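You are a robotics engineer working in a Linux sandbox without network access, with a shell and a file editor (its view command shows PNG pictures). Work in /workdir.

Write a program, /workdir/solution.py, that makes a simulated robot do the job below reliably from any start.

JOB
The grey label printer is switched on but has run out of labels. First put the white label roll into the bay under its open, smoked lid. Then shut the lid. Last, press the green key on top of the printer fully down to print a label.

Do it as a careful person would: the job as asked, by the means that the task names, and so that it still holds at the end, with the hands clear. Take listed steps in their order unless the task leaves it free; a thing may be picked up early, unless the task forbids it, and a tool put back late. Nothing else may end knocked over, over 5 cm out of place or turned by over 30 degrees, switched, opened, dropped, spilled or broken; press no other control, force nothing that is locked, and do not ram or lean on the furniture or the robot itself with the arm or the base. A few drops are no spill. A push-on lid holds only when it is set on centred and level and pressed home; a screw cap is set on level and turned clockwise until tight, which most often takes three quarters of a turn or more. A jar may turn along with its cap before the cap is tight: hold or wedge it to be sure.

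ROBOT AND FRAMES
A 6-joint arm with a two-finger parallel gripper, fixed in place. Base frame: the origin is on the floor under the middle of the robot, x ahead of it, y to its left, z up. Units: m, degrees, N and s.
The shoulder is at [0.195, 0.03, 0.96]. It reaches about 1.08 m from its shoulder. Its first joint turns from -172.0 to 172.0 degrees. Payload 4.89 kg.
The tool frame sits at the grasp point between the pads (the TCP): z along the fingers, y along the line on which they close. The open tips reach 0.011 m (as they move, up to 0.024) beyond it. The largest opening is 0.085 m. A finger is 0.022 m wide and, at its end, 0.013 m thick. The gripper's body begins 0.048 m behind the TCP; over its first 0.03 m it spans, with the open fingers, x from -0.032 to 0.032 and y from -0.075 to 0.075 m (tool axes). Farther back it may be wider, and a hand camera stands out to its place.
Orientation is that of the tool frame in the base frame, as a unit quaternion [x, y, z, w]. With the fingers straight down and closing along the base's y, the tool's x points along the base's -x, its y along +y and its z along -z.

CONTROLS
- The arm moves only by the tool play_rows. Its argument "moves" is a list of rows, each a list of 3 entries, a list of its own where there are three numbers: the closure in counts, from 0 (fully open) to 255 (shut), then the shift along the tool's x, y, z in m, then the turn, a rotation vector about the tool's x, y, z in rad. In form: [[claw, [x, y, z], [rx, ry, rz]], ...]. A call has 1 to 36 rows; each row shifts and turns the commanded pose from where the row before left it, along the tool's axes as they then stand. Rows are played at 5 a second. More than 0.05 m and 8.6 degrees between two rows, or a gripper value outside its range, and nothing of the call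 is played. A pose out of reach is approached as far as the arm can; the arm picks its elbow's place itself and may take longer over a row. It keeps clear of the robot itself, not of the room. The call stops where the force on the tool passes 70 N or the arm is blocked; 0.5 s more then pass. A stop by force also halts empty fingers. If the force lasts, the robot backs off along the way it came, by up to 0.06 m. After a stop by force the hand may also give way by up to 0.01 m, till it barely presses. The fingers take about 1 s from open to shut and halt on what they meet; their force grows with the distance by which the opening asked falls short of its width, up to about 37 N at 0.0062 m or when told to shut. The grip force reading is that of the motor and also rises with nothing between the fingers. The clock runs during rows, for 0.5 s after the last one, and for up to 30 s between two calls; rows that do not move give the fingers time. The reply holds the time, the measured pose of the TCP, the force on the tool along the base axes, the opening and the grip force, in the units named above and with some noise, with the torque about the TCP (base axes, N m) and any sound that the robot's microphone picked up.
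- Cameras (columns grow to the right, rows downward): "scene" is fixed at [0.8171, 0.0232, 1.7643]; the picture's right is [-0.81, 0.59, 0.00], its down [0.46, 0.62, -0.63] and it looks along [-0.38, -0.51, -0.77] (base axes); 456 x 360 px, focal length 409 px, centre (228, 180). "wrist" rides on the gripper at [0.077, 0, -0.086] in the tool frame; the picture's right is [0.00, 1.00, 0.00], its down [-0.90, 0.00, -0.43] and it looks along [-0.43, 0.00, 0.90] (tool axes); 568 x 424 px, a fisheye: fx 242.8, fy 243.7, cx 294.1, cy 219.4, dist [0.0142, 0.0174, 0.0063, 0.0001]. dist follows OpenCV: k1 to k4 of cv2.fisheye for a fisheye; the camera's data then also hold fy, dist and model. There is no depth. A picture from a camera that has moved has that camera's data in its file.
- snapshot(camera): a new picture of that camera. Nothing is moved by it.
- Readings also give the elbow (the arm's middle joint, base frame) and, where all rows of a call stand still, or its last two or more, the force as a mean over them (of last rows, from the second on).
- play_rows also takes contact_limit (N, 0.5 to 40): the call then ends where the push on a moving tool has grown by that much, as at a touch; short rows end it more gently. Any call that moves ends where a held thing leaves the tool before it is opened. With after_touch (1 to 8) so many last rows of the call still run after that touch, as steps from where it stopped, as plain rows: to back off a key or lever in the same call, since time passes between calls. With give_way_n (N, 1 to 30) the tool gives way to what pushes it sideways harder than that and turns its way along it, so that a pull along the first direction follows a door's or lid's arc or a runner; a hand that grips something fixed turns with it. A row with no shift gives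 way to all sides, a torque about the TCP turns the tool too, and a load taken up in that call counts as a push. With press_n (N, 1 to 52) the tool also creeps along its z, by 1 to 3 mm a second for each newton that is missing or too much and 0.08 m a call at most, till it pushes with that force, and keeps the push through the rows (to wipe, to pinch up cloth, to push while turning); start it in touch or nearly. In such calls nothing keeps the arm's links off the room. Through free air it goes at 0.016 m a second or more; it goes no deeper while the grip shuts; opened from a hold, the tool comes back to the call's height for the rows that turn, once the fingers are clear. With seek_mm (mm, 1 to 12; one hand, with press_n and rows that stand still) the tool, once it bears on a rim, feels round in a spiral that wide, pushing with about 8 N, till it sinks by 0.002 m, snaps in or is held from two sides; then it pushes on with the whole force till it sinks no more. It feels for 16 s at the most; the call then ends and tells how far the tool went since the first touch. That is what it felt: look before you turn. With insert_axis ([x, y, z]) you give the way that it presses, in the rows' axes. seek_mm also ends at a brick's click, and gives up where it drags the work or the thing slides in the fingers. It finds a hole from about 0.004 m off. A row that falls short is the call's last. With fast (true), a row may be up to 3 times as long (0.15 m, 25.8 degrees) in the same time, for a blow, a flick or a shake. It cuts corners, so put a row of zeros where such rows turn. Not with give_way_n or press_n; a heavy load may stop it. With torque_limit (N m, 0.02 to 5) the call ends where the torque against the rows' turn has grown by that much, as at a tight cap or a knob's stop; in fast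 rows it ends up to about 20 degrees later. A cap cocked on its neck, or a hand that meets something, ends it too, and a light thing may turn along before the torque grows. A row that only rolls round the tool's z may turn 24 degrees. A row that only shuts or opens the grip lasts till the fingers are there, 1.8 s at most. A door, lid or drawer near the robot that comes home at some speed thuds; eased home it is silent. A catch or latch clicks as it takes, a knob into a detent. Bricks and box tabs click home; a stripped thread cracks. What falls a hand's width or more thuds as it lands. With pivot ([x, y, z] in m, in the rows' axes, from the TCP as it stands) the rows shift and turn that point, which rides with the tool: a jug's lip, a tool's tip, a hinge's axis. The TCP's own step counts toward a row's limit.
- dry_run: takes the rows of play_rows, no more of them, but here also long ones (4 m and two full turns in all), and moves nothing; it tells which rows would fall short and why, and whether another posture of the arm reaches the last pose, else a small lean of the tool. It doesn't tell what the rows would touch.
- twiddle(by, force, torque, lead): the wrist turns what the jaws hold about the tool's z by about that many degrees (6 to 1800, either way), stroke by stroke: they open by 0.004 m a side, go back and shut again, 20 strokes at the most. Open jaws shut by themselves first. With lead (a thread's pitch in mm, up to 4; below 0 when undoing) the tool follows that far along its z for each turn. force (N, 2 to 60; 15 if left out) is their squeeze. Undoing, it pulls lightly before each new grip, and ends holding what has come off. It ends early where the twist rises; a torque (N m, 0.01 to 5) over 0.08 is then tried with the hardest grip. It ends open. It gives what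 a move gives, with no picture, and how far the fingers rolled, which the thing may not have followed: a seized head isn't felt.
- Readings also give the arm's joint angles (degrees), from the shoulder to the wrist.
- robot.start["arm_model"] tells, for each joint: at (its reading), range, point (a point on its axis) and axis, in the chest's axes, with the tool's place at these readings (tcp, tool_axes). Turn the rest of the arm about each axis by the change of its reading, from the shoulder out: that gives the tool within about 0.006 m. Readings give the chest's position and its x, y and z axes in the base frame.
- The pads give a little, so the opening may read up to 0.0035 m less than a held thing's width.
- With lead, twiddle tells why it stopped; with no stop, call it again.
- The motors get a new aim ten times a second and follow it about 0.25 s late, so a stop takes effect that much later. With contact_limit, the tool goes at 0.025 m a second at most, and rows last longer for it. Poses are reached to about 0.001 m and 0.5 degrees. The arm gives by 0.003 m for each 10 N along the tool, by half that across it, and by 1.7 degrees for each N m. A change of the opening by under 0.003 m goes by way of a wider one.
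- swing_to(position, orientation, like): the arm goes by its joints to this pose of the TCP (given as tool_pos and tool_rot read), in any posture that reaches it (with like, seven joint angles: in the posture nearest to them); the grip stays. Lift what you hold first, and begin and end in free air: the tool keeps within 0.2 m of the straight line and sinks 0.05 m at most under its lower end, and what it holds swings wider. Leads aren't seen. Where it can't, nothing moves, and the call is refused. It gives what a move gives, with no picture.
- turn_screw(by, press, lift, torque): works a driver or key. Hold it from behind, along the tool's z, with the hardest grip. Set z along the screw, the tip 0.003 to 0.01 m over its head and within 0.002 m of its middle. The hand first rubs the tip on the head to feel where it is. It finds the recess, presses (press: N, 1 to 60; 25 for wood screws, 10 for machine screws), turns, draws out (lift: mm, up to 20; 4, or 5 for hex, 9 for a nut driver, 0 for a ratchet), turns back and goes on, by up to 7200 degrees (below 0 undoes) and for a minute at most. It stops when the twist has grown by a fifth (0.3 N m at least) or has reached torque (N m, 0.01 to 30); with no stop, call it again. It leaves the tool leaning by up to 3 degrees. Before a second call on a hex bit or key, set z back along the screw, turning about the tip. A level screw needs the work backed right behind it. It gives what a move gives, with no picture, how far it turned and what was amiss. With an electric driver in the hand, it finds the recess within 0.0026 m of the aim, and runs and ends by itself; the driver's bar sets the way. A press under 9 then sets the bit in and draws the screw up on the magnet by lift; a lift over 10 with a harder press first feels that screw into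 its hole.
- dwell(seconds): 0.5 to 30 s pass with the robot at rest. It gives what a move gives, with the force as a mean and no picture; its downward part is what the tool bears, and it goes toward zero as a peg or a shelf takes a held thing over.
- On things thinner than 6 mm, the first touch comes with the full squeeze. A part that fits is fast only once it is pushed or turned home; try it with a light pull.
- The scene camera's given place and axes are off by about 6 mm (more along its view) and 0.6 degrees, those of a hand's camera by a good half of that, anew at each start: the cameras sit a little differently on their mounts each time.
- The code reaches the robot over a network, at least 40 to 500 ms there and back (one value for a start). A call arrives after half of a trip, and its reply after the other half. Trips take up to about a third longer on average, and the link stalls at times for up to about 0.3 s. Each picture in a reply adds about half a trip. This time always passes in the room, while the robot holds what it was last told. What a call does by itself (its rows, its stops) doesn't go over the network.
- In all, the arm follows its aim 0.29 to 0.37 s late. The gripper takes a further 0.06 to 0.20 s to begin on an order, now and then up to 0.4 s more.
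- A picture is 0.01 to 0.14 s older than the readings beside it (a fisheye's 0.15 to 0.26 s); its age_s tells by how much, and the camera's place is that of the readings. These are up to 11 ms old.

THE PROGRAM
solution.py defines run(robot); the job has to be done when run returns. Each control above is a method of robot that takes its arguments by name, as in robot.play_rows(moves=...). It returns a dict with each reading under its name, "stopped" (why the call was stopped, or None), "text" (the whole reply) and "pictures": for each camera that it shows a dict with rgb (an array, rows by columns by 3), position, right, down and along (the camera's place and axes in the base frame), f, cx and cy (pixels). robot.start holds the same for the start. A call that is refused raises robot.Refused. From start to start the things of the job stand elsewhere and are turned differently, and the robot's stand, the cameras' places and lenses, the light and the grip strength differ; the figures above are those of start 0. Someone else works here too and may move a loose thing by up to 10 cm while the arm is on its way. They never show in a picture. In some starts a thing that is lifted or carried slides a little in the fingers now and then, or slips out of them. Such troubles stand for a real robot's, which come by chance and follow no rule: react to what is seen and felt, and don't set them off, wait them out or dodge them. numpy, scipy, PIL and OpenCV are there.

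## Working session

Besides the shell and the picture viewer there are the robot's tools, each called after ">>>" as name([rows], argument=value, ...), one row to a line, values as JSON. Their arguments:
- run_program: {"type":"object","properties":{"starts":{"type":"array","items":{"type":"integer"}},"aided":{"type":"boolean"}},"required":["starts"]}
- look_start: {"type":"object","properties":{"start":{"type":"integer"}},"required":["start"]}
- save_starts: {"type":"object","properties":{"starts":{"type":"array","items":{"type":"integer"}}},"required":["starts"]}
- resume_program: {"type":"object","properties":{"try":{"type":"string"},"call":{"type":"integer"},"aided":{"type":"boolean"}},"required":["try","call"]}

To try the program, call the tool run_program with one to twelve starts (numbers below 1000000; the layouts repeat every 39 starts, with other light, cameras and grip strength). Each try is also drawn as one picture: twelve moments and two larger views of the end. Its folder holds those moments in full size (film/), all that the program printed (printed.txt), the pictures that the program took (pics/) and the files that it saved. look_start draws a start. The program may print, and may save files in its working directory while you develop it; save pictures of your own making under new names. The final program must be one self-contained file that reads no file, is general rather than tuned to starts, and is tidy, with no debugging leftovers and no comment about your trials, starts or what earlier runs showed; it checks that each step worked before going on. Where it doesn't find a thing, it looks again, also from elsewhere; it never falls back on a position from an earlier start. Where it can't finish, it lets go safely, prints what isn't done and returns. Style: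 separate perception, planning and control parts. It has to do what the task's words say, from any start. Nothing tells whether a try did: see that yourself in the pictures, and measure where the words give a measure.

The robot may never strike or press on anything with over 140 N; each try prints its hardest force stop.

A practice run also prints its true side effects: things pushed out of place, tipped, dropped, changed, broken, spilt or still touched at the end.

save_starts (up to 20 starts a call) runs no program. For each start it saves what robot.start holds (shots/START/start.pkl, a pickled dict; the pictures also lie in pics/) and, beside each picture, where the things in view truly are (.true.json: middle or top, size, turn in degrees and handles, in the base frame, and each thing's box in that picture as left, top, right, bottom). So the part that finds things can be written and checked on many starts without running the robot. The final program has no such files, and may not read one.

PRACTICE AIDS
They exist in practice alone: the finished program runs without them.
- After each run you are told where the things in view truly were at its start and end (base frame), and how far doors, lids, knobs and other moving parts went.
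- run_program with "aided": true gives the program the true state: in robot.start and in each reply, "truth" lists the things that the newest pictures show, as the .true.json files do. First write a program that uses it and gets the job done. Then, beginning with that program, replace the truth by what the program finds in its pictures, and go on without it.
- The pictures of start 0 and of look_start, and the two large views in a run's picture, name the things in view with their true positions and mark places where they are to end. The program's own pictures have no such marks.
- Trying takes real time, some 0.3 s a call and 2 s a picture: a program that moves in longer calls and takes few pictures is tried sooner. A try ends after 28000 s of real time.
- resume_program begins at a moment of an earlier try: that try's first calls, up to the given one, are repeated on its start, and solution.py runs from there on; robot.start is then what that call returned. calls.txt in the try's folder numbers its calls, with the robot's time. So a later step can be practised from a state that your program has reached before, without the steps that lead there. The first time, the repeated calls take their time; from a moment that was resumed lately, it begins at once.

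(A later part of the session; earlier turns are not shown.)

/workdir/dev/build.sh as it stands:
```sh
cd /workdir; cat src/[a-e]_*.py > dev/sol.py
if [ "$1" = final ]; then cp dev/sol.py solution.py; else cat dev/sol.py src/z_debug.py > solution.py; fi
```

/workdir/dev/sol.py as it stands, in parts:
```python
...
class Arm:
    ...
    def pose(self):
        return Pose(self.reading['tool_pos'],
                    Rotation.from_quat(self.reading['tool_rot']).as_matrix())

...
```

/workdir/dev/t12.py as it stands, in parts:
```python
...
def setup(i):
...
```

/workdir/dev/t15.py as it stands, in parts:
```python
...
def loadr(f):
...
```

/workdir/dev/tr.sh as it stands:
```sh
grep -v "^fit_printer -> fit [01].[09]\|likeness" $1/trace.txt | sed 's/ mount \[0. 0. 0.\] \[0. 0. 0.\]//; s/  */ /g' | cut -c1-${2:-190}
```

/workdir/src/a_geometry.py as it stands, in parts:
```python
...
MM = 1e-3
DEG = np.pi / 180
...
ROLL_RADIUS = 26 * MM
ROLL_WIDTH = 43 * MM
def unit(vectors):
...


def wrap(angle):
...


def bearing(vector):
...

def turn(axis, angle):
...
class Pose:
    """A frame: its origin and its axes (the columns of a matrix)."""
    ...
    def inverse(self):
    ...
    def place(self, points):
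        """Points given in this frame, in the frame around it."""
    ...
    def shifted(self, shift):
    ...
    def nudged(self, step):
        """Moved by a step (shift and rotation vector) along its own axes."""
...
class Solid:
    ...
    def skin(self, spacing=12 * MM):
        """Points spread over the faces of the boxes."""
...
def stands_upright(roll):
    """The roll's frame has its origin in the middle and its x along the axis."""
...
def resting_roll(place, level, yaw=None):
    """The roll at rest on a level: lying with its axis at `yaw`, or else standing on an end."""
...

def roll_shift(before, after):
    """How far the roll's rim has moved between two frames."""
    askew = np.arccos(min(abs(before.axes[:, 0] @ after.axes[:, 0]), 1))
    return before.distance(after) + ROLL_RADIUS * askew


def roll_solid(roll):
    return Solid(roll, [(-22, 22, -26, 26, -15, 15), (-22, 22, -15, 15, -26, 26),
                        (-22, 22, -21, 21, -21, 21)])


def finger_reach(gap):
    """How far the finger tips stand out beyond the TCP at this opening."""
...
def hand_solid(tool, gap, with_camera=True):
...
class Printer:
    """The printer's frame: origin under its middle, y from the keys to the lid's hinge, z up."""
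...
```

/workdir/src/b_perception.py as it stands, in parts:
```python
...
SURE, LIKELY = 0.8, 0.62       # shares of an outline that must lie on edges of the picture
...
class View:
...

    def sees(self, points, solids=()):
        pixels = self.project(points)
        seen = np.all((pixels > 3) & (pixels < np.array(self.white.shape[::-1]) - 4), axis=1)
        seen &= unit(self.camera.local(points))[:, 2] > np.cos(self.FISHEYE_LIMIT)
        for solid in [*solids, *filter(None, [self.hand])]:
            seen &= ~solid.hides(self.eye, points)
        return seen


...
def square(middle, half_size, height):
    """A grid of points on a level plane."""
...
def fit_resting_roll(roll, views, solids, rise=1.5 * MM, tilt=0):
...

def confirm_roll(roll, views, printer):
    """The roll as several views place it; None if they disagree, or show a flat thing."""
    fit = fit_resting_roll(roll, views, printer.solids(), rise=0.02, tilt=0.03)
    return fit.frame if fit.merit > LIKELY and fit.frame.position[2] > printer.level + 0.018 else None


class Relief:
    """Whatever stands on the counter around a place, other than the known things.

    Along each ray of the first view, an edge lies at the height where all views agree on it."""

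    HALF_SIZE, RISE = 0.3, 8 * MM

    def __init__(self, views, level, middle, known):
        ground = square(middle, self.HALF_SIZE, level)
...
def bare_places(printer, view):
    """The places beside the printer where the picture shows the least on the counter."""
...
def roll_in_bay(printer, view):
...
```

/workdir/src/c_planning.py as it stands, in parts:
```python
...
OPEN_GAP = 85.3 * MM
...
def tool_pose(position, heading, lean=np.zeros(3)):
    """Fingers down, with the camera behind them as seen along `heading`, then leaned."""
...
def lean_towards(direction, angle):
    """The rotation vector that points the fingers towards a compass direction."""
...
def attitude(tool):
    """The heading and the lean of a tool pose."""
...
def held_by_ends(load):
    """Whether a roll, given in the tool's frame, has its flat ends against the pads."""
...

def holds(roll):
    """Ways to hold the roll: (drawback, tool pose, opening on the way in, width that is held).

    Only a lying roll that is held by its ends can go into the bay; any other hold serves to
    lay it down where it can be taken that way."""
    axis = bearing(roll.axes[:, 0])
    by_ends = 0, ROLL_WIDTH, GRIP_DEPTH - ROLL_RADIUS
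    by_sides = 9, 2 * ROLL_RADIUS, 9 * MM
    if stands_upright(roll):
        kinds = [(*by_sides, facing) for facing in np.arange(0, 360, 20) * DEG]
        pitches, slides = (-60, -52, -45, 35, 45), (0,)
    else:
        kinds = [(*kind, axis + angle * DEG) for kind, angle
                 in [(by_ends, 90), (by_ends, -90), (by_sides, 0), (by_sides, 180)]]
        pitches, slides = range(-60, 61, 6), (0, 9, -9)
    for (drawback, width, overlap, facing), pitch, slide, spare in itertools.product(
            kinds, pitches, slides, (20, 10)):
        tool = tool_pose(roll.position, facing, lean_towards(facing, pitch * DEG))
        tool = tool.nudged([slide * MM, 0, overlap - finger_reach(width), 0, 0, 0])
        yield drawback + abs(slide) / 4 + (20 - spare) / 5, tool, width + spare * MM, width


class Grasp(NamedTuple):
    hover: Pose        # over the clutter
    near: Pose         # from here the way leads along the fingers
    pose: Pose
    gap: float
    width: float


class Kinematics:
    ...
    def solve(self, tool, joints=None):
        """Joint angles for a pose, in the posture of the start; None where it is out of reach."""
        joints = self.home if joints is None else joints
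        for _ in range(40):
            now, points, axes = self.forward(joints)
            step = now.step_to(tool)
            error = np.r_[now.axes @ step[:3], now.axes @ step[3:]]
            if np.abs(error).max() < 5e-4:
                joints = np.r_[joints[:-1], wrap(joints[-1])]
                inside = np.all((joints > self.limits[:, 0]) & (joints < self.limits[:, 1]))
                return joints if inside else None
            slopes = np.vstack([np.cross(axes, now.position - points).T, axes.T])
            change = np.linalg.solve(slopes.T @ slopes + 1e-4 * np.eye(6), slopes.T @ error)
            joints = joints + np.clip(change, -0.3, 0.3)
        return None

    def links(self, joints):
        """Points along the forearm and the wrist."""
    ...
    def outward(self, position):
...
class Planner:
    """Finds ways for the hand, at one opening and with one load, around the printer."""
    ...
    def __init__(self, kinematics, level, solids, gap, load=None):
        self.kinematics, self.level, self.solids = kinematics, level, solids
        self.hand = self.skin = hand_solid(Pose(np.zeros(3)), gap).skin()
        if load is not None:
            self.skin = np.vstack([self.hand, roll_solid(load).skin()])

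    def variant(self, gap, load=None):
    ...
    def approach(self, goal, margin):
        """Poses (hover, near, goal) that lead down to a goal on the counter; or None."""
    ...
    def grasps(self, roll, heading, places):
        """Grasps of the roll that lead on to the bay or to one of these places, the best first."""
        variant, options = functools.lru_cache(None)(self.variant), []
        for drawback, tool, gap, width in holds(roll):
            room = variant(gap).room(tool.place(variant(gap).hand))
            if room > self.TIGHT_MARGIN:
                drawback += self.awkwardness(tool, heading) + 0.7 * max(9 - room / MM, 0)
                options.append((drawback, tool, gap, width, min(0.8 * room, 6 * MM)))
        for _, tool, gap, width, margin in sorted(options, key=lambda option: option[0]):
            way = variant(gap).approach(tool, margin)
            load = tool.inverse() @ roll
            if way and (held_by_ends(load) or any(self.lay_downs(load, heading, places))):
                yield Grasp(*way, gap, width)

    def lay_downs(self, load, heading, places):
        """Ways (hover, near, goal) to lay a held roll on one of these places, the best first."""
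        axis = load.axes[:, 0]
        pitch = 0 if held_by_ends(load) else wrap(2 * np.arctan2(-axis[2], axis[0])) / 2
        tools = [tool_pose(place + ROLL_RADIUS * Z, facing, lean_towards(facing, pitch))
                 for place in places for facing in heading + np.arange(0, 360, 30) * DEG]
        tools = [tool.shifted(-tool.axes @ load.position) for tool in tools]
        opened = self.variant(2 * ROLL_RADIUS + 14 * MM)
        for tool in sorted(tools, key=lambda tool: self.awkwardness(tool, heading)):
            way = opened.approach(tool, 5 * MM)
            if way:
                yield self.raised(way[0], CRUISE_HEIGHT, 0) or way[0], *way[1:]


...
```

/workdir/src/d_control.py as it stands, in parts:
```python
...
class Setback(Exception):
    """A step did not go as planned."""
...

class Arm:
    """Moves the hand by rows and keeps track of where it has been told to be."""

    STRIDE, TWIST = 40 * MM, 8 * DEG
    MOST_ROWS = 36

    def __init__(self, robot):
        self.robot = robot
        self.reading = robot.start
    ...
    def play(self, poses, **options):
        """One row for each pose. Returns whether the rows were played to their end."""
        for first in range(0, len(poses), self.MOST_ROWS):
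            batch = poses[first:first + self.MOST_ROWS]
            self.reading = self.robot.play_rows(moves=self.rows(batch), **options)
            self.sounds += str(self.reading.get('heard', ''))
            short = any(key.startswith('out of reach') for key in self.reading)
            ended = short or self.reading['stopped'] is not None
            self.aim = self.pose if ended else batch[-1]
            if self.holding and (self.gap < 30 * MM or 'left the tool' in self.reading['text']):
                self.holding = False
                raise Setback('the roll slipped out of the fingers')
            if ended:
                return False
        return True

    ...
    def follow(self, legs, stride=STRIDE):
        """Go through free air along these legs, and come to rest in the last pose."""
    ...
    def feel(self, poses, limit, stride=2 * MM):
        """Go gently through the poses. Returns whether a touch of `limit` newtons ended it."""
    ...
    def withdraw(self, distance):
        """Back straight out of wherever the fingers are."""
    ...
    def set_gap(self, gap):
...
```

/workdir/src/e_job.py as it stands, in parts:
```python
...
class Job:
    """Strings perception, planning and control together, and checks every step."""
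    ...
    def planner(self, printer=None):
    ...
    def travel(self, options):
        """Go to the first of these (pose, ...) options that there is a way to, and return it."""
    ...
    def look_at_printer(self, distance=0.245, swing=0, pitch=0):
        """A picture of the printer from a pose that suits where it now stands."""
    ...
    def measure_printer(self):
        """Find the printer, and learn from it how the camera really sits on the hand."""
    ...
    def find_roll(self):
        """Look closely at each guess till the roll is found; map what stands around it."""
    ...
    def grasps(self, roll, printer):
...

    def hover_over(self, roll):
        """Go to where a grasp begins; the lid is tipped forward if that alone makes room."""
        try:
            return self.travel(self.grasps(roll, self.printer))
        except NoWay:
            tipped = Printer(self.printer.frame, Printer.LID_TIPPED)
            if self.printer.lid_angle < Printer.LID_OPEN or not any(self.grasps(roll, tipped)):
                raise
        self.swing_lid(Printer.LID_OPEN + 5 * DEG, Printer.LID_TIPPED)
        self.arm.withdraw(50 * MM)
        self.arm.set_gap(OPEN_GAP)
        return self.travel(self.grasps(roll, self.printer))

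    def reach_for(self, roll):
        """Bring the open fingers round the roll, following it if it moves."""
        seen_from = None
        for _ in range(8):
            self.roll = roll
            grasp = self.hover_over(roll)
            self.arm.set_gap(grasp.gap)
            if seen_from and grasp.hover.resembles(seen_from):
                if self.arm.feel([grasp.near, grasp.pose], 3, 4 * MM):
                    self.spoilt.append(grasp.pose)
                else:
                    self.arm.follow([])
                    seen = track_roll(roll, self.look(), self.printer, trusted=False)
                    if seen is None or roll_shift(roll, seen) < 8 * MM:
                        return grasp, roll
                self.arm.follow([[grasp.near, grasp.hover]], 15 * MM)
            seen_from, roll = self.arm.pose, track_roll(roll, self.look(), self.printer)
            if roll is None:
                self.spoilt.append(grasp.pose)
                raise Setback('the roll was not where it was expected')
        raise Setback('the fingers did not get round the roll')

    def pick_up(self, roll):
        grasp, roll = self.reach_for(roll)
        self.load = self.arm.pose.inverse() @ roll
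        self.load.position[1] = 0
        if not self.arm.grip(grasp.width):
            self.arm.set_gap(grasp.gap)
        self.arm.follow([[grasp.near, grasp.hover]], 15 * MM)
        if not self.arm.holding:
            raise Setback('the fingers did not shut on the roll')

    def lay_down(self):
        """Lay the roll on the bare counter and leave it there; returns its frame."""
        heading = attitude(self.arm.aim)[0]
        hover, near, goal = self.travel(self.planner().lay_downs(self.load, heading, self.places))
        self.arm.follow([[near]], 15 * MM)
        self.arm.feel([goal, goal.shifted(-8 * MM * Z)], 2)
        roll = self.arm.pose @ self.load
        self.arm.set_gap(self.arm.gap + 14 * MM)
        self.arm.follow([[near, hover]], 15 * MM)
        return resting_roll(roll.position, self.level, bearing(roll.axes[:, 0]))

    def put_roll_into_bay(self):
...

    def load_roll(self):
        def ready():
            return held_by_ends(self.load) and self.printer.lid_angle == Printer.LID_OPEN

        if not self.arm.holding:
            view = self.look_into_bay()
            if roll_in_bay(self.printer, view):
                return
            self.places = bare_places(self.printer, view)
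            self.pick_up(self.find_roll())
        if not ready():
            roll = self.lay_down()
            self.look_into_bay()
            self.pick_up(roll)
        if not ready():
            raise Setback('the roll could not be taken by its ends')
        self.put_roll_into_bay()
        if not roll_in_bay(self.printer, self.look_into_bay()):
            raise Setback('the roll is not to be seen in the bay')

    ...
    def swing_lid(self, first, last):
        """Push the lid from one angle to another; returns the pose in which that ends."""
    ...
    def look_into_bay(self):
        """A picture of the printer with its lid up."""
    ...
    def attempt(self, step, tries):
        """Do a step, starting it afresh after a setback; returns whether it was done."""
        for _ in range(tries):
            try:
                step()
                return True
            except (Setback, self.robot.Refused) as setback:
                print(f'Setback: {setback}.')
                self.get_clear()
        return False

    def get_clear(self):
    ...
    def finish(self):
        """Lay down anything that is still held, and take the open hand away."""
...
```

View /workdir/dev/t.png

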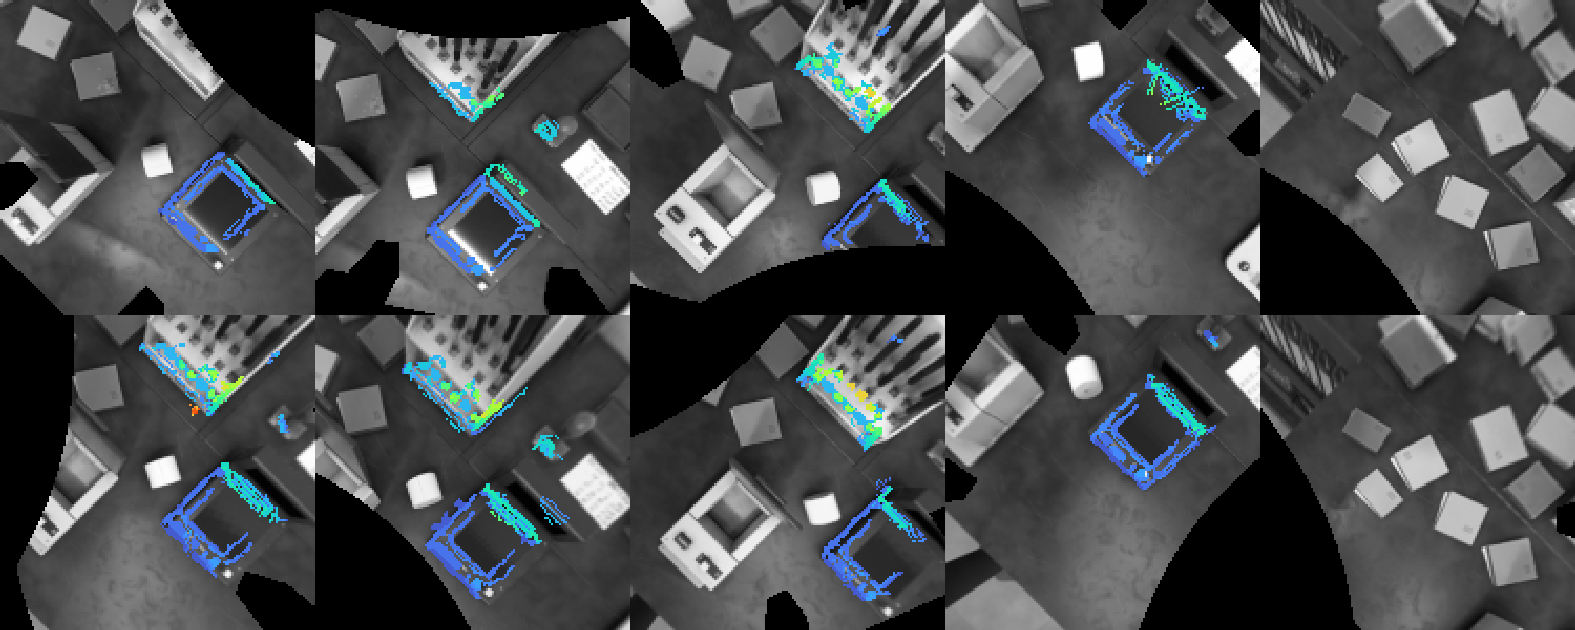

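```bash
cd /workdir; python3 - <<'E'
p='src/b_perception.py'; s=open(p).read()
old=s[s.index("def confirm_roll"):s.index("class Relief")]
new='''def confirm_roll(roll, views, printer):
    """The roll as several views place it; None if they disagree, or show a flat thing."""
    solids = printer.solids()
    fit = fit_resting_roll(roll, views, solids, rise=0.02, tilt=0.03)
    yaw = None if stands_upright(roll) else bearing(fit.frame.axes[:, 0])
    resting = resting_roll(fit.frame.position, printer.level, yaw)
    height = fit.frame.position[2] - resting.position[2]
    if fit.merit < (SURE + LIKELY) / 2 or height < -6 * MM:
        return None
    return fit.frame if height > 3.5 * MM else fit_resting_roll(resting, views, solids, 0).frame


'''
s=s.replace(old,new)
open(p,'w').write(s)

p='src/a_geometry.py'; s=open(p).read()
s=s.replace('''def roll_solid(roll):''','''def roll_distance(roll, points):
    local = roll.local(points)
    beyond = [np.abs(local[:, 0]) - ROLL_WIDTH / 2, np.hypot(*local[:, 1:].T) - ROLL_RADIUS]
    return np.hypot(*np.maximum(beyond, 0))


def roll_solid(roll):''')
open(p,'w').write(s)

p='src/c_planning.py'; s=open(p).read()
s=s.replace('''def holds(roll):''','''def gripped(tool, roll):
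    """The roll in the tool's frame, once the pads have centred it and turned it square."""
    load = tool.inverse() @ roll
    axis = load.axes[:, 0]
    squared = unit(axis * (Y if held_by_ends(load) else X + Z))
    return Pose(load.position * (X + Z), turn(np.cross(axis, squared), 1) @ load.axes)


def holds(roll):''')
s=s.replace("2 * ROLL_RADIUS, 9 * MM","2 * ROLL_RADIUS, 7 * MM")
old=s[s.index("        pitches, slides = range(-60"):s.index("class Grasp")]
new='''        pitches, slides = range(-56, 57, 8), (0, 9, -9)
    for (drawback, width, overlap, facing), pitch, tilt, slide, spare in itertools.product(
            kinds, pitches, (0, 15, -15), slides, (20, 10)):
        tool = tool_pose(roll.position, facing, lean_towards(facing, pitch * DEG))
        tool.axes = turn(lean_towards(facing + 90 * DEG, tilt * DEG), 1) @ tool.axes
        tool = tool.nudged([slide * MM, 0, overlap - finger_reach(width), 0, 0, 0])
        drawback += abs(tilt) / 4 + abs(slide) / 4 + (20 - spare) / 5
        yield drawback, tool, width + spare * MM, width


'''
s=s.replace(old,new)
s=s.replace('''            room = variant(gap).room(tool.place(variant(gap).hand))
            if room > self.TIGHT_MARGIN:
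''','''            points = tool.place(variant(gap).skin)
            room = self.room(points) if roll_distance(roll, points).min() > 3 * MM else 0
            if room > self.TIGHT_MARGIN:
''')
s=s.replace("            load = tool.inverse() @ roll\n            if way","            load = gripped(tool, roll)\n            if way")
s=s.replace('''        self.hand = self.skin = hand_solid(Pose(np.zeros(3)), gap).skin()
        if load is not None:
            self.skin = np.vstack([self.hand, roll_solid(load).skin()])''','''        self.skin = hand_solid(Pose(np.zeros(3)), gap).skin()
        if load is not None:
            self.skin = np.vstack([self.skin, roll_solid(load).skin()])''')
s=s.replace('''            joints = joints + np.clip(change, -0.3, 0.3)
''','''            joints = joints + np.clip(change, -0.3, 0.3)
            if joints[self.ELBOW] < 0:
                break
''')
open(p,'w').write(s)
p='src/e_job.py'; s=open(p).read()
s=s.replace('''        self.load = self.arm.pose.inverse() @ roll
        self.load.position[1] = 0
''','''        self.load = gripped(self.arm.pose, roll)
''')
open(p,'w').write(s)
E
sh dev/build.sh; cd dev; cat > t17.py <<'E'
from t15 import *
from t12 import setup,where
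f='/workdir/runs/015_start%s/relief2.pkl'%sys.argv[1]; lay=int(sys.argv[1])%39
V,level,middle,P,roll=loadr(f); R=Relief(V,level,middle,[*P.solids(),roll_solid(roll)])
st,T,_,K,cam=setup(lay); pl=Planner(K,level,P.solids()+[R],.085); places=[P.frame.place([x,y,0]) for x in (-.155,.155) for y in (-.04,.02,.05)]
for xy in [(-140,262),(-90,255),(-150,170),(-230,85)]:
  row=[]; t=time.time()
  for y in (0,30,60,90,108,150,None):
    r=resting_roll(P.frame.place([xy[0]*MM,xy[1]*MM,0]),level,None if y is None else (y-135)*DEG)
    g=next(pl.grasps(r,P.heading,places),None); row.append('%s l%.0f'%('E' if g.width<.05 else 's',np.linalg.norm(attitude(g.pose)[1])/DEG) if g else '.')
  print(lay,xy,row,'%.0fs'%(time.time()-t),flush=True)
E
export OMP_NUM_THREADS=1 OPENBLAS_NUM_THREADS=1; (python3 t17.py 19 > /tmp/a.txt 2>&1 &); python3 t17.py 68; sleep 20; cat /tmp/a.txt
```

```text
29 (-140, 262) ['.', 's l17', 'E l22', '.', 'E l17', 's l17', '.'] 43s
29 (-90, 255) ['E l16', 'E l16', 'E l17', 'E l15', 'E l15', 'E l17', '.'] 25s
29 (-150, 170) ['E l15', 'E l17', 'E l8', 'E l0', 'E l8', 'E l22', '.'] 25s
29 (-230, 85) ['E l0', 'E l24', 'E l15', 'E l15', 'E l17', 'E l0', '.'] 22s
19 (-140, 262) ['s l15', 'E l24', 'E l16', 'E l15', 'E l15', 's l17', '.'] 28s
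19 (-90, 255) ['E l8', 'E l8', 'E l16', 'E l15', 'E l16', 'E l8', '.'] 22s
19 (-150, 170) ['E l0', 'E l17', 'E l16', 'E l0', 'E l0', 'E l22', '.'] 23s
19 (-230, 85) ['E l0', 'E l22', 'E l15', 'E l15', 'E l17', 'E l22', 's l35'] 24s
```

```bash
cd /workdir; python3 - <<'E'
p='src/c_planning.py'; s=open(p).read()
s=s.replace('''        kinds = [(*by_sides, facing) for facing in np.arange(0, 360, 20) * DEG]
        pitches, slides = (-60, -52, -45, 35, 45), (0,)
''','''        kinds = [(*by_sides, facing) for facing in np.arange(0, 360, 20) * DEG]
        pitches, slides = (-58, -45, -20, 0, 20, 35, 45), (0,)
''')
s=s.replace('''        yield drawback, tool, width + spare * MM, width
''','''        if stands_upright(roll) and abs(pitch) < 25:       # too steep to turn it over
            drawback += 15
        yield drawback, tool, width + spare * MM, width
''')
old=s[s.index("    def lay_downs("):s.index("        tools = [tool.shifted(-tool.axes")]
new='''    def lay_downs(self, load, heading, places):
        """Ways (hover, near, goal) to put a held roll on one of these places, the best first.

        It is laid on its side unless the hand would have to lie nearly flat for that."""
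        axis = load.axes[:, 0]
        pitch = 0 if held_by_ends(load) else wrap(2 * np.arctan2(-axis[2], axis[0])) / 2
        height = ROLL_RADIUS
        if abs(pitch) > 65 * DEG:
            pitch, height = pitch - np.sign(pitch) * 90 * DEG, ROLL_WIDTH / 2
        tools = [tool_pose(place + height * Z, facing, lean_towards(facing, pitch))
                 for place in places for facing in heading + np.arange(0, 360, 30) * DEG]
'''
s=s.replace(old,new)
open(p,'w').write(s)

p='src/a_geometry.py'; s=open(p).read()
s=s.replace('''def roll_shift(''','''def settled(roll, level):
    """The roll brought to rest on a level, the way up that it is."""
    return resting_roll(roll.position, level,
                        None if stands_upright(roll) else bearing(roll.axes[:, 0]))


def roll_shift(''')
open(p,'w').write(s)
p='src/b_perception.py'; s=open(p).read()
s=s.replace('''    yaw = None if stands_upright(roll) else bearing(fit.frame.axes[:, 0])
    resting = resting_roll(fit.frame.position, printer.level, yaw)
''','''    resting = settled(fit.frame, printer.level)
''')
old=s[s.index("    def open_pixels"):s.index("    def sees(")] if "def open_pixels" in s else None
if old: s=s.replace(old,'')
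open(p,'w').write(s)

p='src/e_job.py'; s=open(p).read()
s=s.replace('''        """Lay the roll on the bare counter and leave it there; returns its frame."""''','''        """Put the roll on the bare counter and leave it there."""''')
s=s.replace('''        roll = self.arm.pose @ self.load
        self.arm.set_gap(self.arm.gap + 14 * MM)
        self.arm.follow([[near, hover]], 15 * MM)
        return resting_roll(roll.position, self.level, bearing(roll.axes[:, 0]))
''','''        self.roll, self.clutter = settled(self.arm.pose @ self.load, self.level), []
        self.arm.set_gap(self.arm.gap + 14 * MM)
        self.arm.follow([[near, hover]], 15 * MM)
''')
old=s[s.index("    def load_roll("):s.index("        self.put_roll_into_bay()")]
new='''    def load_roll(self):
        for _ in range(4):
            if not self.arm.holding:
                view = self.look_into_bay()
                if roll_in_bay(self.printer, view):
                    return
                self.places = bare_places(self.printer, view)
                self.pick_up(self.find_roll())
            if held_by_ends(self.load) and self.printer.lid_angle == Printer.LID_OPEN:
                break
            self.lay_down()
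        else:
            raise Setback('the roll could not be taken by its ends')
'''
s=s.replace(old,new)
old=s[s.index("    def hover_over("):s.index("    def reach_for(")]
new='''    def hover_over(self, roll):
        """Go to where a grasp begins. If there is none, the lid is tipped forward to make room;
        as a last resort the fingers feel their way through the clutter."""
        with contextlib.suppress(NoWay):
            return self.travel(self.grasps(roll, self.printer))
        tipped = Printer(self.printer.frame, Printer.LID_TIPPED)
        if self.printer.lid_angle == Printer.LID_OPEN and any(self.grasps(roll, tipped)):
            self.swing_lid(Printer.LID_OPEN + 5 * DEG, Printer.LID_TIPPED)
            self.arm.withdraw(50 * MM)
            self.arm.set_gap(OPEN_GAP)
        else:
            self.clutter = []
        return self.travel(self.grasps(roll, self.printer))

'''
s=s.replace(old,new)
s=s.replace('''                print(f'Setback: {setback}.')
''','''                print(f'Setback: {setback}.')
                if isinstance(setback, Slip):
                    self.roll = settled(self.arm.pose @ self.load, self.level)
''')
open(p,'w').write(s)
p='src/d_control.py'; s=open(p).read()
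s=s.replace('''class Arm:''','''class Slip(Setback):
    """What was held has left the fingers."""


class Arm:''').replace("raise Setback('the roll slipped","raise Slip('the roll slipped")
open(p,'w').write(s)
E
cat > dev/scen.py <<'E'

def run(robot):
    job = Job(robot); job.measure_printer(); P = job.printer; arm = job.arm
    job.places = bare_places(P, job.look_into_bay())
    roll = job.find_roll()
    kind = SCEN[int(abs(robot.start['tool_pos'][0]) * 1e4) % len(SCEN)] if isinstance(SCEN, list) else SCEN.get(round(robot.start['tool_pos'][0], 2))
    print('scenario', kind)
    real = holds
    def only(f):
        globals()['holds'] = lambda r: (h for h in real(r) if f(h))
    if kind[0] == 'up':
        only(lambda h: h[3] > .05 and abs(h[1].axes[2, 1]) < .01 and -.66 < h[1].axes[2, 0] < -.5)
        job.pick_up(roll); globals()['holds'] = real
        axis = job.load.axes[:, 0]; pitch = wrap(2 * np.arctan2(-axis[2], axis[0])) / 2 - 90 * DEG
        place = P.frame.place(np.array([*kind[1], 21.5]) * MM); f = job.kinematics.outward(place) + np.pi
        tool = tool_pose(place, f, lean_towards(f, pitch)); tool = tool.shifted(-tool.axes @ job.load.position)
    else:
        if kind[0] == 'side': only(lambda h: h[3] > .05)
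        job.pick_up(roll); globals()['holds'] = real
        place = P.frame.place(np.array([*kind[1], 26]) * MM); f = P.heading + kind[2] * DEG
        tool = tool_pose(place, f, lean_towards(f, kind[3] * DEG)); tool = tool.shifted(-tool.axes @ job.load.position)
        if kind[1][1] > 100 and abs(kind[1][0]) < 60:
            job.lay_down(); job.swing_lid(100 * DEG, 50 * DEG); arm.withdraw(.05); arm.set_gap(OPEN_GAP); job.look_at_printer()
            if kind[0] == 'side': only(lambda h: h[3] > .05 and abs(h[1].axes[2, 0]) < .01)
            job.pick_up(job.find_roll()); globals()['holds'] = real
            tool = tool_pose(place, f, lean_towards(f, kind[3] * DEG)); tool = tool.shifted(-tool.axes @ job.load.position)
    job.clutter = []
    hover, near, goal = job.travel([job.planner().variant(.064).approach(tool, .002)])
    arm.follow([[near]], .015); arm.feel([goal, goal.shifted(-.008 * Z)], 2); arm.set_gap(arm.gap + .012); arm.follow([[near, hover]], .015)
    job.look_into_bay(); job.roll = None; print('set up at', arm.reading['t'])
    steps = [('put the roll into the bay', job.load_roll, 6), ('shut the lid', job.shut_lid, 4), ('press the print key', job.press_key, 3)]
    while steps and job.attempt(*steps[0][1:]): steps.pop(0)
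    job.finish(); print(steps)
E
sh dev/build.sh; cat dev/scen.py >> solution.py; echo "SCEN={0.45:('up',(-150,-20)), 0.38:('side',(-2,136),-20,0), 0.42:('end',(0,160),0,0)}" >> solution.py
```

```text
(no output)
```

>>> run_program(starts=[3,20])

```text
start 3: the program ran to its end; ended at 351 s after 163 calls; force stops 0; side effects: none; picture: runs/016_start3/film.png
truly, at the start (base frame, m): label roll middle [0.464, -0.365, 0.945], turned -165.0 degrees; label printer lid middle [0.523, -0.594, 1.048], turned to 95.0 degrees (shut 0.0, open 105.0); print key middle [0.412, -0.522, 1.0], slid to -0.0 (shut 0.0, open 0.002)
truly, at the end (base frame, m): label printer lid middle [0.487, -0.557, 1.003], turned to -0.0 degrees (shut 0.0, open 105.0); print key middle [0.412, -0.522, 1.0], slid to -0.0 (shut 0.0, open 0.002); label printer switch middle [0.446, -0.488, 1.004], slid to 0.012 (shut 0.0, open 0.012); label printer middle [0.449, -0.52, 0.959], turned -135.0 degrees; square sticky note pack middle [0.521, -0.721, 0.925], turned -102.0 degrees; square sticky note pack middle [0.425, -0.804, 0.925], turned -156.0 degrees; gel pen middle [0.697, -0.751, 0.991], turned -41.0 degrees; gel pen middle [0.678, -0.771, 0.991], turned 6.0 degrees; gel pen middle [0.737, -0.711, 0.991], turned -135.0 degrees; gel pen middle [0.638, -0.81, 0.991], turned 100.0 degrees; barcode reader switch middle [0.74, -0.396, 0.962], slid to 0.0 (shut 0.0, open 0.012); barcode reader middle [0.76, -0.484, 0.961], turned -135.0 degrees; gel pen middle [0.74, -0.754, 0.991], turned -166.0 degrees; gel pen middle [0.68, -0.813, 0.991], turned -25.0 degrees; gel pen middle [0.76, -0.734, 0.991], turned 147.0 degrees; gel pen middle [0.661, -0.833,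 0.991], turned 22.0 degrees
truly, parts that move: label printer lid turns from 0 (shut) to 105 (open) degrees: 95 at the start, -0 to 95 on the way, -0 at the end; print key slides from 0 (shut) to 2 (open) mm: -0 at the start, -0 to 2 on the way, -0 at the end; label printer switch slides from 0 (shut) to 12 (open) mm: 12 at the start, 12 to 12 on the way, 12 at the end; barcode reader switch slides from 0 (shut) to 12 (open) mm: 0 at the start, 0 to 0 on the way, 0 at the end; kitchen scale tare button slides from 0 (shut) to 2 (open) mm: -0 at the start, -0 to -0 on the way, -0 at the end
scenario ('up', (-150, -20))
set up at 129.6
[]

start 20: the program crashed; ended at 213 s after 91 calls; force stops 0; side effects: label roll is still touched; picture: runs/016_start20/film.png
truly, at the start (base frame, m): label roll middle [0.54, -0.187, 0.945], turned 124.0 degrees; label printer lid middle [0.559, -0.559, 1.048], turned to 95.0 degrees (shut 0.0, open 105.0); print key middle [0.447, -0.486, 1.0], slid to -0.0 (shut 0.0, open 0.002)
truly, at the end (base frame, m): label roll middle [0.432, -0.652, 1.027], turned 123.0 degrees; label printer lid middle [0.535, -0.534, 1.038], turned to 50.2 degrees (shut 0.0, open 105.0); print key middle [0.447, -0.486, 1.0], slid to -0.0 (shut 0.0, open 0.002); square sticky note pack middle [0.461, -0.768, 0.925], turned -156.0 degrees; square sticky note pack middle [0.556, -0.685, 0.925], turned -102.0 degrees; label printer middle [0.484, -0.484, 0.959], turned -135.0 degrees; label printer switch middle [0.481, -0.452, 1.004], slid to 0.012 (shut 0.0, open 0.012); small sticky note pack middle [0.309, -0.811, 0.925], turned -130.0 degrees; square sticky note pack middle [0.387, -0.868, 0.925], turned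 -118.0 degrees; square sticky note pack middle [0.601, -0.82, 0.925], turned -131.0 degrees; pen cap middle [0.713, -0.735, 1.049], turned 6.0 degrees; gel pen middle [0.713, -0.735, 0.991], turned 6.0 degrees; large sticky note pack middle [0.533, -0.918, 0.925], turned -111.0 degrees; pen cap middle [0.716, -0.778, 1.049], turned -25.0 degrees; gel pen middle [0.733, -0.715, 0.991], turned -41.0 degrees; gel pen middle [0.716, -0.778, 0.991], turned -25.0 degrees
truly, parts that move: label printer lid turns from 0 (shut) to 105 (open) degrees: 95 at the start, 50.2 to 95 on the way, 50.2 at the end; print key slides from 0 (shut) to 2 (open) mm: -0 at the start, -0 to -0 on the way, -0 at the end; label printer switch slides from 0 (shut) to 12 (open) mm: 12 at the start, 12 to 12 on the way, 12 at the end; barcode reader switch slides from 0 (shut) to 12 (open) mm: 0 at the start, 0 to 0 on the way, 0 at the end; kitchen scale tare button slides from 0 (shut) to 2 (open) mm: -0 at the start, -0 to -0 on the way, -0 at the end; top drawer unit drawer slides from 0 (shut) to 445 (open) mm: 0 at the start, 0 to 0 on the way, 0 at the end
scenario ('side', (-2, 136), -20, 0)
Traceback (most recent call last):
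  File "solution.py", line 1569, in run
    hover, near, goal = job.travel([job.planner().variant(.064).approach(tool, .002)])
                        ~~~~~~~~~~^^^^^^^^^^^^^^^^^^^^^^^^^^^^^^^^^^^^^^^^^^^^^^^^^^^^
  File "solution.py", line 1171, in travel
    for legs in planner.routes(self.arm.aim, option[0]):
                                             ~~~~~~^^^
TypeError: 'NoneType' object is not subscriptable
```

```bash
cd /workdir; sh dev/tr.sh runs/016_start3 140 | grep "^grasp\|^==\|confirm\|^!!\|stopped" | cut -c1-140; sh dev/build.sh; sed 's/approach(tool, .002)/approach(tool, .0002)/' dev/scen.py >> solution.py; echo "SCEN={0.45:('up',(-150,-20)), 0.38:('side',(-2,141),-12,0), 0.42:('end',(0,150),0,0)}" >> solution.py
```

```text
== measure_printer
== find_roll
confirm_roll -> pose [ 463.9 -365.2 945.5] yaw 14.7 (0.6s)
== reach_for
grasp [-125.8 -95.7 37.5] h-120 l32 xz-0.5 gap72 w52 roll [-119.6 -99.4 26. ] (1.0s)
grasp [-126.3 -94.8 37.3] h-120 l32 xz-0.5 gap72 w52 roll [-120.1 -98.5 25.8] (1.0s)
 play n22 {'contact_limit': 2} t116 at [-148.9 -35.7 30.5] h-175 l58 err [-2.6 2.6 9.7] F[-0.8 0.2 0.9] gap51.0 stopped in row 18: the force
== load_roll
== find_roll
confirm_roll -> pose [ 538.7 -397.4 941. ] yaw 0.0 UP (0.6s)
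== reach_for
grasp [-148.9 -33.3 31.1] h-175 l45 xz0.7 gap72 w52 roll [-149.7 -23.8 21.5] (2.8s)
grasp [-148.7 -33.3 31.8] h-175 l45 xz0.7 gap72 w52 roll [-149.5 -23.8 22.2] (2.2s)
== lay_down
 play n22 {'contact_limit': 2} t204 at [151.2 -50.2 34.9] h-25 l45 err [-1. 0.3 7.8] F[-0.5 -0.1 0.1] gap50.8 stopped in row 20: the force o
== find_roll
confirm_roll -> pose [ 311.1 -600.8 945.5] yaw 109.7 (0.9s)
== reach_for
grasp [155. -40.6 53. ] h65 l0 xz0.0 gap63 w43 roll [155. -40.6 26. ] (4.9s)
grasp [155.1 -40.8 53.3] h65 l0 xz0.0 gap63 w43 roll [155.1 -40.8 26.3] (5.3s)
== put_roll_into_bay
== shut_lid
== swing_lid
 play n9 {'contact_limit': 6} t320 at [ -0.6 39.1 110.4] h-0 l1 err [-0.4 1.3 6.4] F[-0.6 -0.8 0.6] gap0.0 stopped in row 9: the force on th
== press_key
 play n11 {'contact_limit': 3} t338 at [ 28.8 -24.7 106. ] h0 l0 err [-0.3 -0.8 7. ] F[-0.2 -0.4 2.3] gap0.1 stopped in row 10: the force on
== finish
```

>>> run_program(starts=[20,11])

```text
start 20: the program crashed; ended at 186 s after 84 calls; force stops 0; side effects: label roll is still touched; picture: runs/017_start20/film.png
truly, at the start (base frame, m): label roll middle [0.54, -0.187, 0.945], turned 124.0 degrees; label printer lid middle [0.559, -0.559, 1.048], turned to 95.0 degrees (shut 0.0, open 105.0); print key middle [0.447, -0.486, 1.0], slid to -0.0 (shut 0.0, open 0.002)
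truly, at the end (base frame, m): label roll middle [0.609, -0.39, 1.026], turned 123.0 degrees; label printer lid middle [0.534, -0.534, 1.038], turned to 48.9 degrees (shut 0.0, open 105.0); print key middle [0.447, -0.486, 1.0], slid to -0.0 (shut 0.0, open 0.002); label printer switch middle [0.481, -0.452, 1.004], slid to 0.012 (shut 0.0, open 0.012); label printer middle [0.484, -0.484, 0.959], turned -135.0 degrees; barcode reader switch middle [0.775, -0.36, 0.962], slid to 0.0 (shut 0.0, open 0.012); barcode reader middle [0.796, -0.449, 0.961], turned -135.0 degrees; square sticky note pack middle [0.556, -0.685, 0.925], turned -102.0 degrees; square sticky note pack middle [0.461, -0.768, 0.925], turned -156.0 degrees; kitchen scale tare button middle [0.954, -0.169, 0.939], slid to -0.0 (shut 0.0, open 0.002); square sticky note pack middle [0.601, -0.82, 0.925], turned -131.0 degrees
truly, parts that move: label printer lid turns from 0 (shut) to 105 (open) degrees: 95 at the start, 48.9 to 95 on the way, 48.9 at the end; print key slides from 0 (shut) to 2 (open) mm: -0 at the start, -0 to -0 on the way, -0 at the end; label printer switch slides from 0 (shut) to 12 (open) mm: 12 at the start, 12 to 12 on the way, 12 at the end; barcode reader switch slides from 0 (shut) to 12 (open) mm: 0 at the start, 0 to 0 on the way, 0 at the end; kitchen scale tare button slides from 0 (shut) to 2 (open) mm: -0 at the start, -0 to -0 on the way, -0 at the end; top drawer unit drawer slides from 0 (shut) to 445 (open) mm: 0 at the start, 0 to 0 on the way, 0 at the end
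scenario ('side', (-2, 141), -12, 0)
Traceback (most recent call last):
  File "solution.py", line 1569, in run
    hover, near, goal = job.travel([job.planner().variant(.064).approach(tool, .0002)])
                        ~~~~~~~~~~^^^^^^^^^^^^^^^^^^^^^^^^^^^^^^^^^^^^^^^^^^^^^^^^^^^^^
  File "solution.py", line 1171, in travel
    for legs in planner.routes(self.arm.aim, option[0]):
                                             ~~~~~~^^^
TypeError: 'NoneType' object is not subscriptable

start 11: the program crashed; ended at 177 s after 79 calls; force stops 0; side effects: label roll is still touched; picture: runs/017_start11/film.png
truly, at the start (base frame, m): label roll middle [0.549, -0.289, 0.945], turned -56.0 degrees; label printer lid middle [0.559, -0.559, 1.048], turned to 95.0 degrees (shut 0.0, open 105.0); print key middle [0.447, -0.486, 1.0], slid to -0.0 (shut 0.0, open 0.002)
truly, at the end (base frame, m): label roll middle [0.367, -0.587, 1.017], turned -56.0 degrees; label printer lid middle [0.535, -0.534, 1.038], turned to 50.0 degrees (shut 0.0, open 105.0); print key middle [0.447, -0.486, 1.0], slid to -0.0 (shut 0.0, open 0.002); label printer middle [0.484, -0.484, 0.959], turned -135.0 degrees; square sticky note pack middle [0.461, -0.768, 0.925], turned -156.0 degrees; square sticky note pack middle [0.556, -0.685, 0.925], turned -102.0 degrees; small sticky note pack middle [0.309, -0.811, 0.925], turned -130.0 degrees; square sticky note pack middle [0.387, -0.868, 0.925], turned -118.0 degrees; square sticky note pack middle [0.601, -0.82, 0.925], turned -131.0 degrees; pen cap middle [0.673, -0.774, 1.049], turned 100.0 degrees; gel pen middle [0.673, -0.775, 0.991], turned 100.0 degrees; small sticky note pack middle [0.284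, -0.931, 0.925], turned -149.0 degrees; pen cap middle [0.713, -0.735, 1.049], turned 6.0 degrees; gel pen middle [0.713, -0.735, 0.991], turned 6.0 degrees; large sticky note pack middle [0.533, -0.918, 0.925], turned -111.0 degrees; pen cap middle [0.696, -0.797, 1.049], turned 22.0 degrees
truly, parts that move: label printer lid turns from 0 (shut) to 105 (open) degrees: 95 at the start, 50 to 95 on the way, 50 at the end; print key slides from 0 (shut) to 2 (open) mm: -0 at the start, -0 to -0 on the way, -0 at the end; label printer switch slides from 0 (shut) to 12 (open) mm: 12 at the start, 12 to 12 on the way, 12 at the end; barcode reader switch slides from 0 (shut) to 12 (open) mm: 0 at the start, 0 to 0 on the way, 0 at the end; kitchen scale tare button slides from 0 (shut) to 2 (open) mm: -0 at the start, -0 to -0 on the way, -0 at the end
scenario ('end', (0, 150), 0, 0)
Traceback (most recent call last):
  File "solution.py", line 1569, in run
    hover, near, goal = job.travel([job.planner().variant(.064).approach(tool, .0002)])
                        ~~~~~~~~~~^^^^^^^^^^^^^^^^^^^^^^^^^^^^^^^^^^^^^^^^^^^^^^^^^^^^^
  File "solution.py", line 1171, in travel
    for legs in planner.routes(self.arm.aim, option[0]):
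                                             ~~~~~~^^^
TypeError: 'NoneType' object is not subscriptable
```

```bash
cd /workdir; sh dev/build.sh; sed 's/approach(tool, .002)/approach(tool, .0002)/' dev/scen.py >> solution.py; echo "SCEN={0.45:('up',(-150,-20)), 0.38:('side',(-2,141),165,0), 0.42:('end',(0,145),180,0)}" >> solution.py; cd dev; python3 - <<'E'
from t12 import *
st,T,P,K,cam=setup(20); P.lid_angle=50*DEG; pl=Planner(K,.92,P.solids(),.064)
for xy,h,z in [((-2,141),165,40),((0,145),180,53)]:
    print(pl.approach(tool_pose(P.frame.place(np.array([*xy,z])*MM),P.heading+h*DEG),.0002) is not None)
E
```

```text
False
True
```

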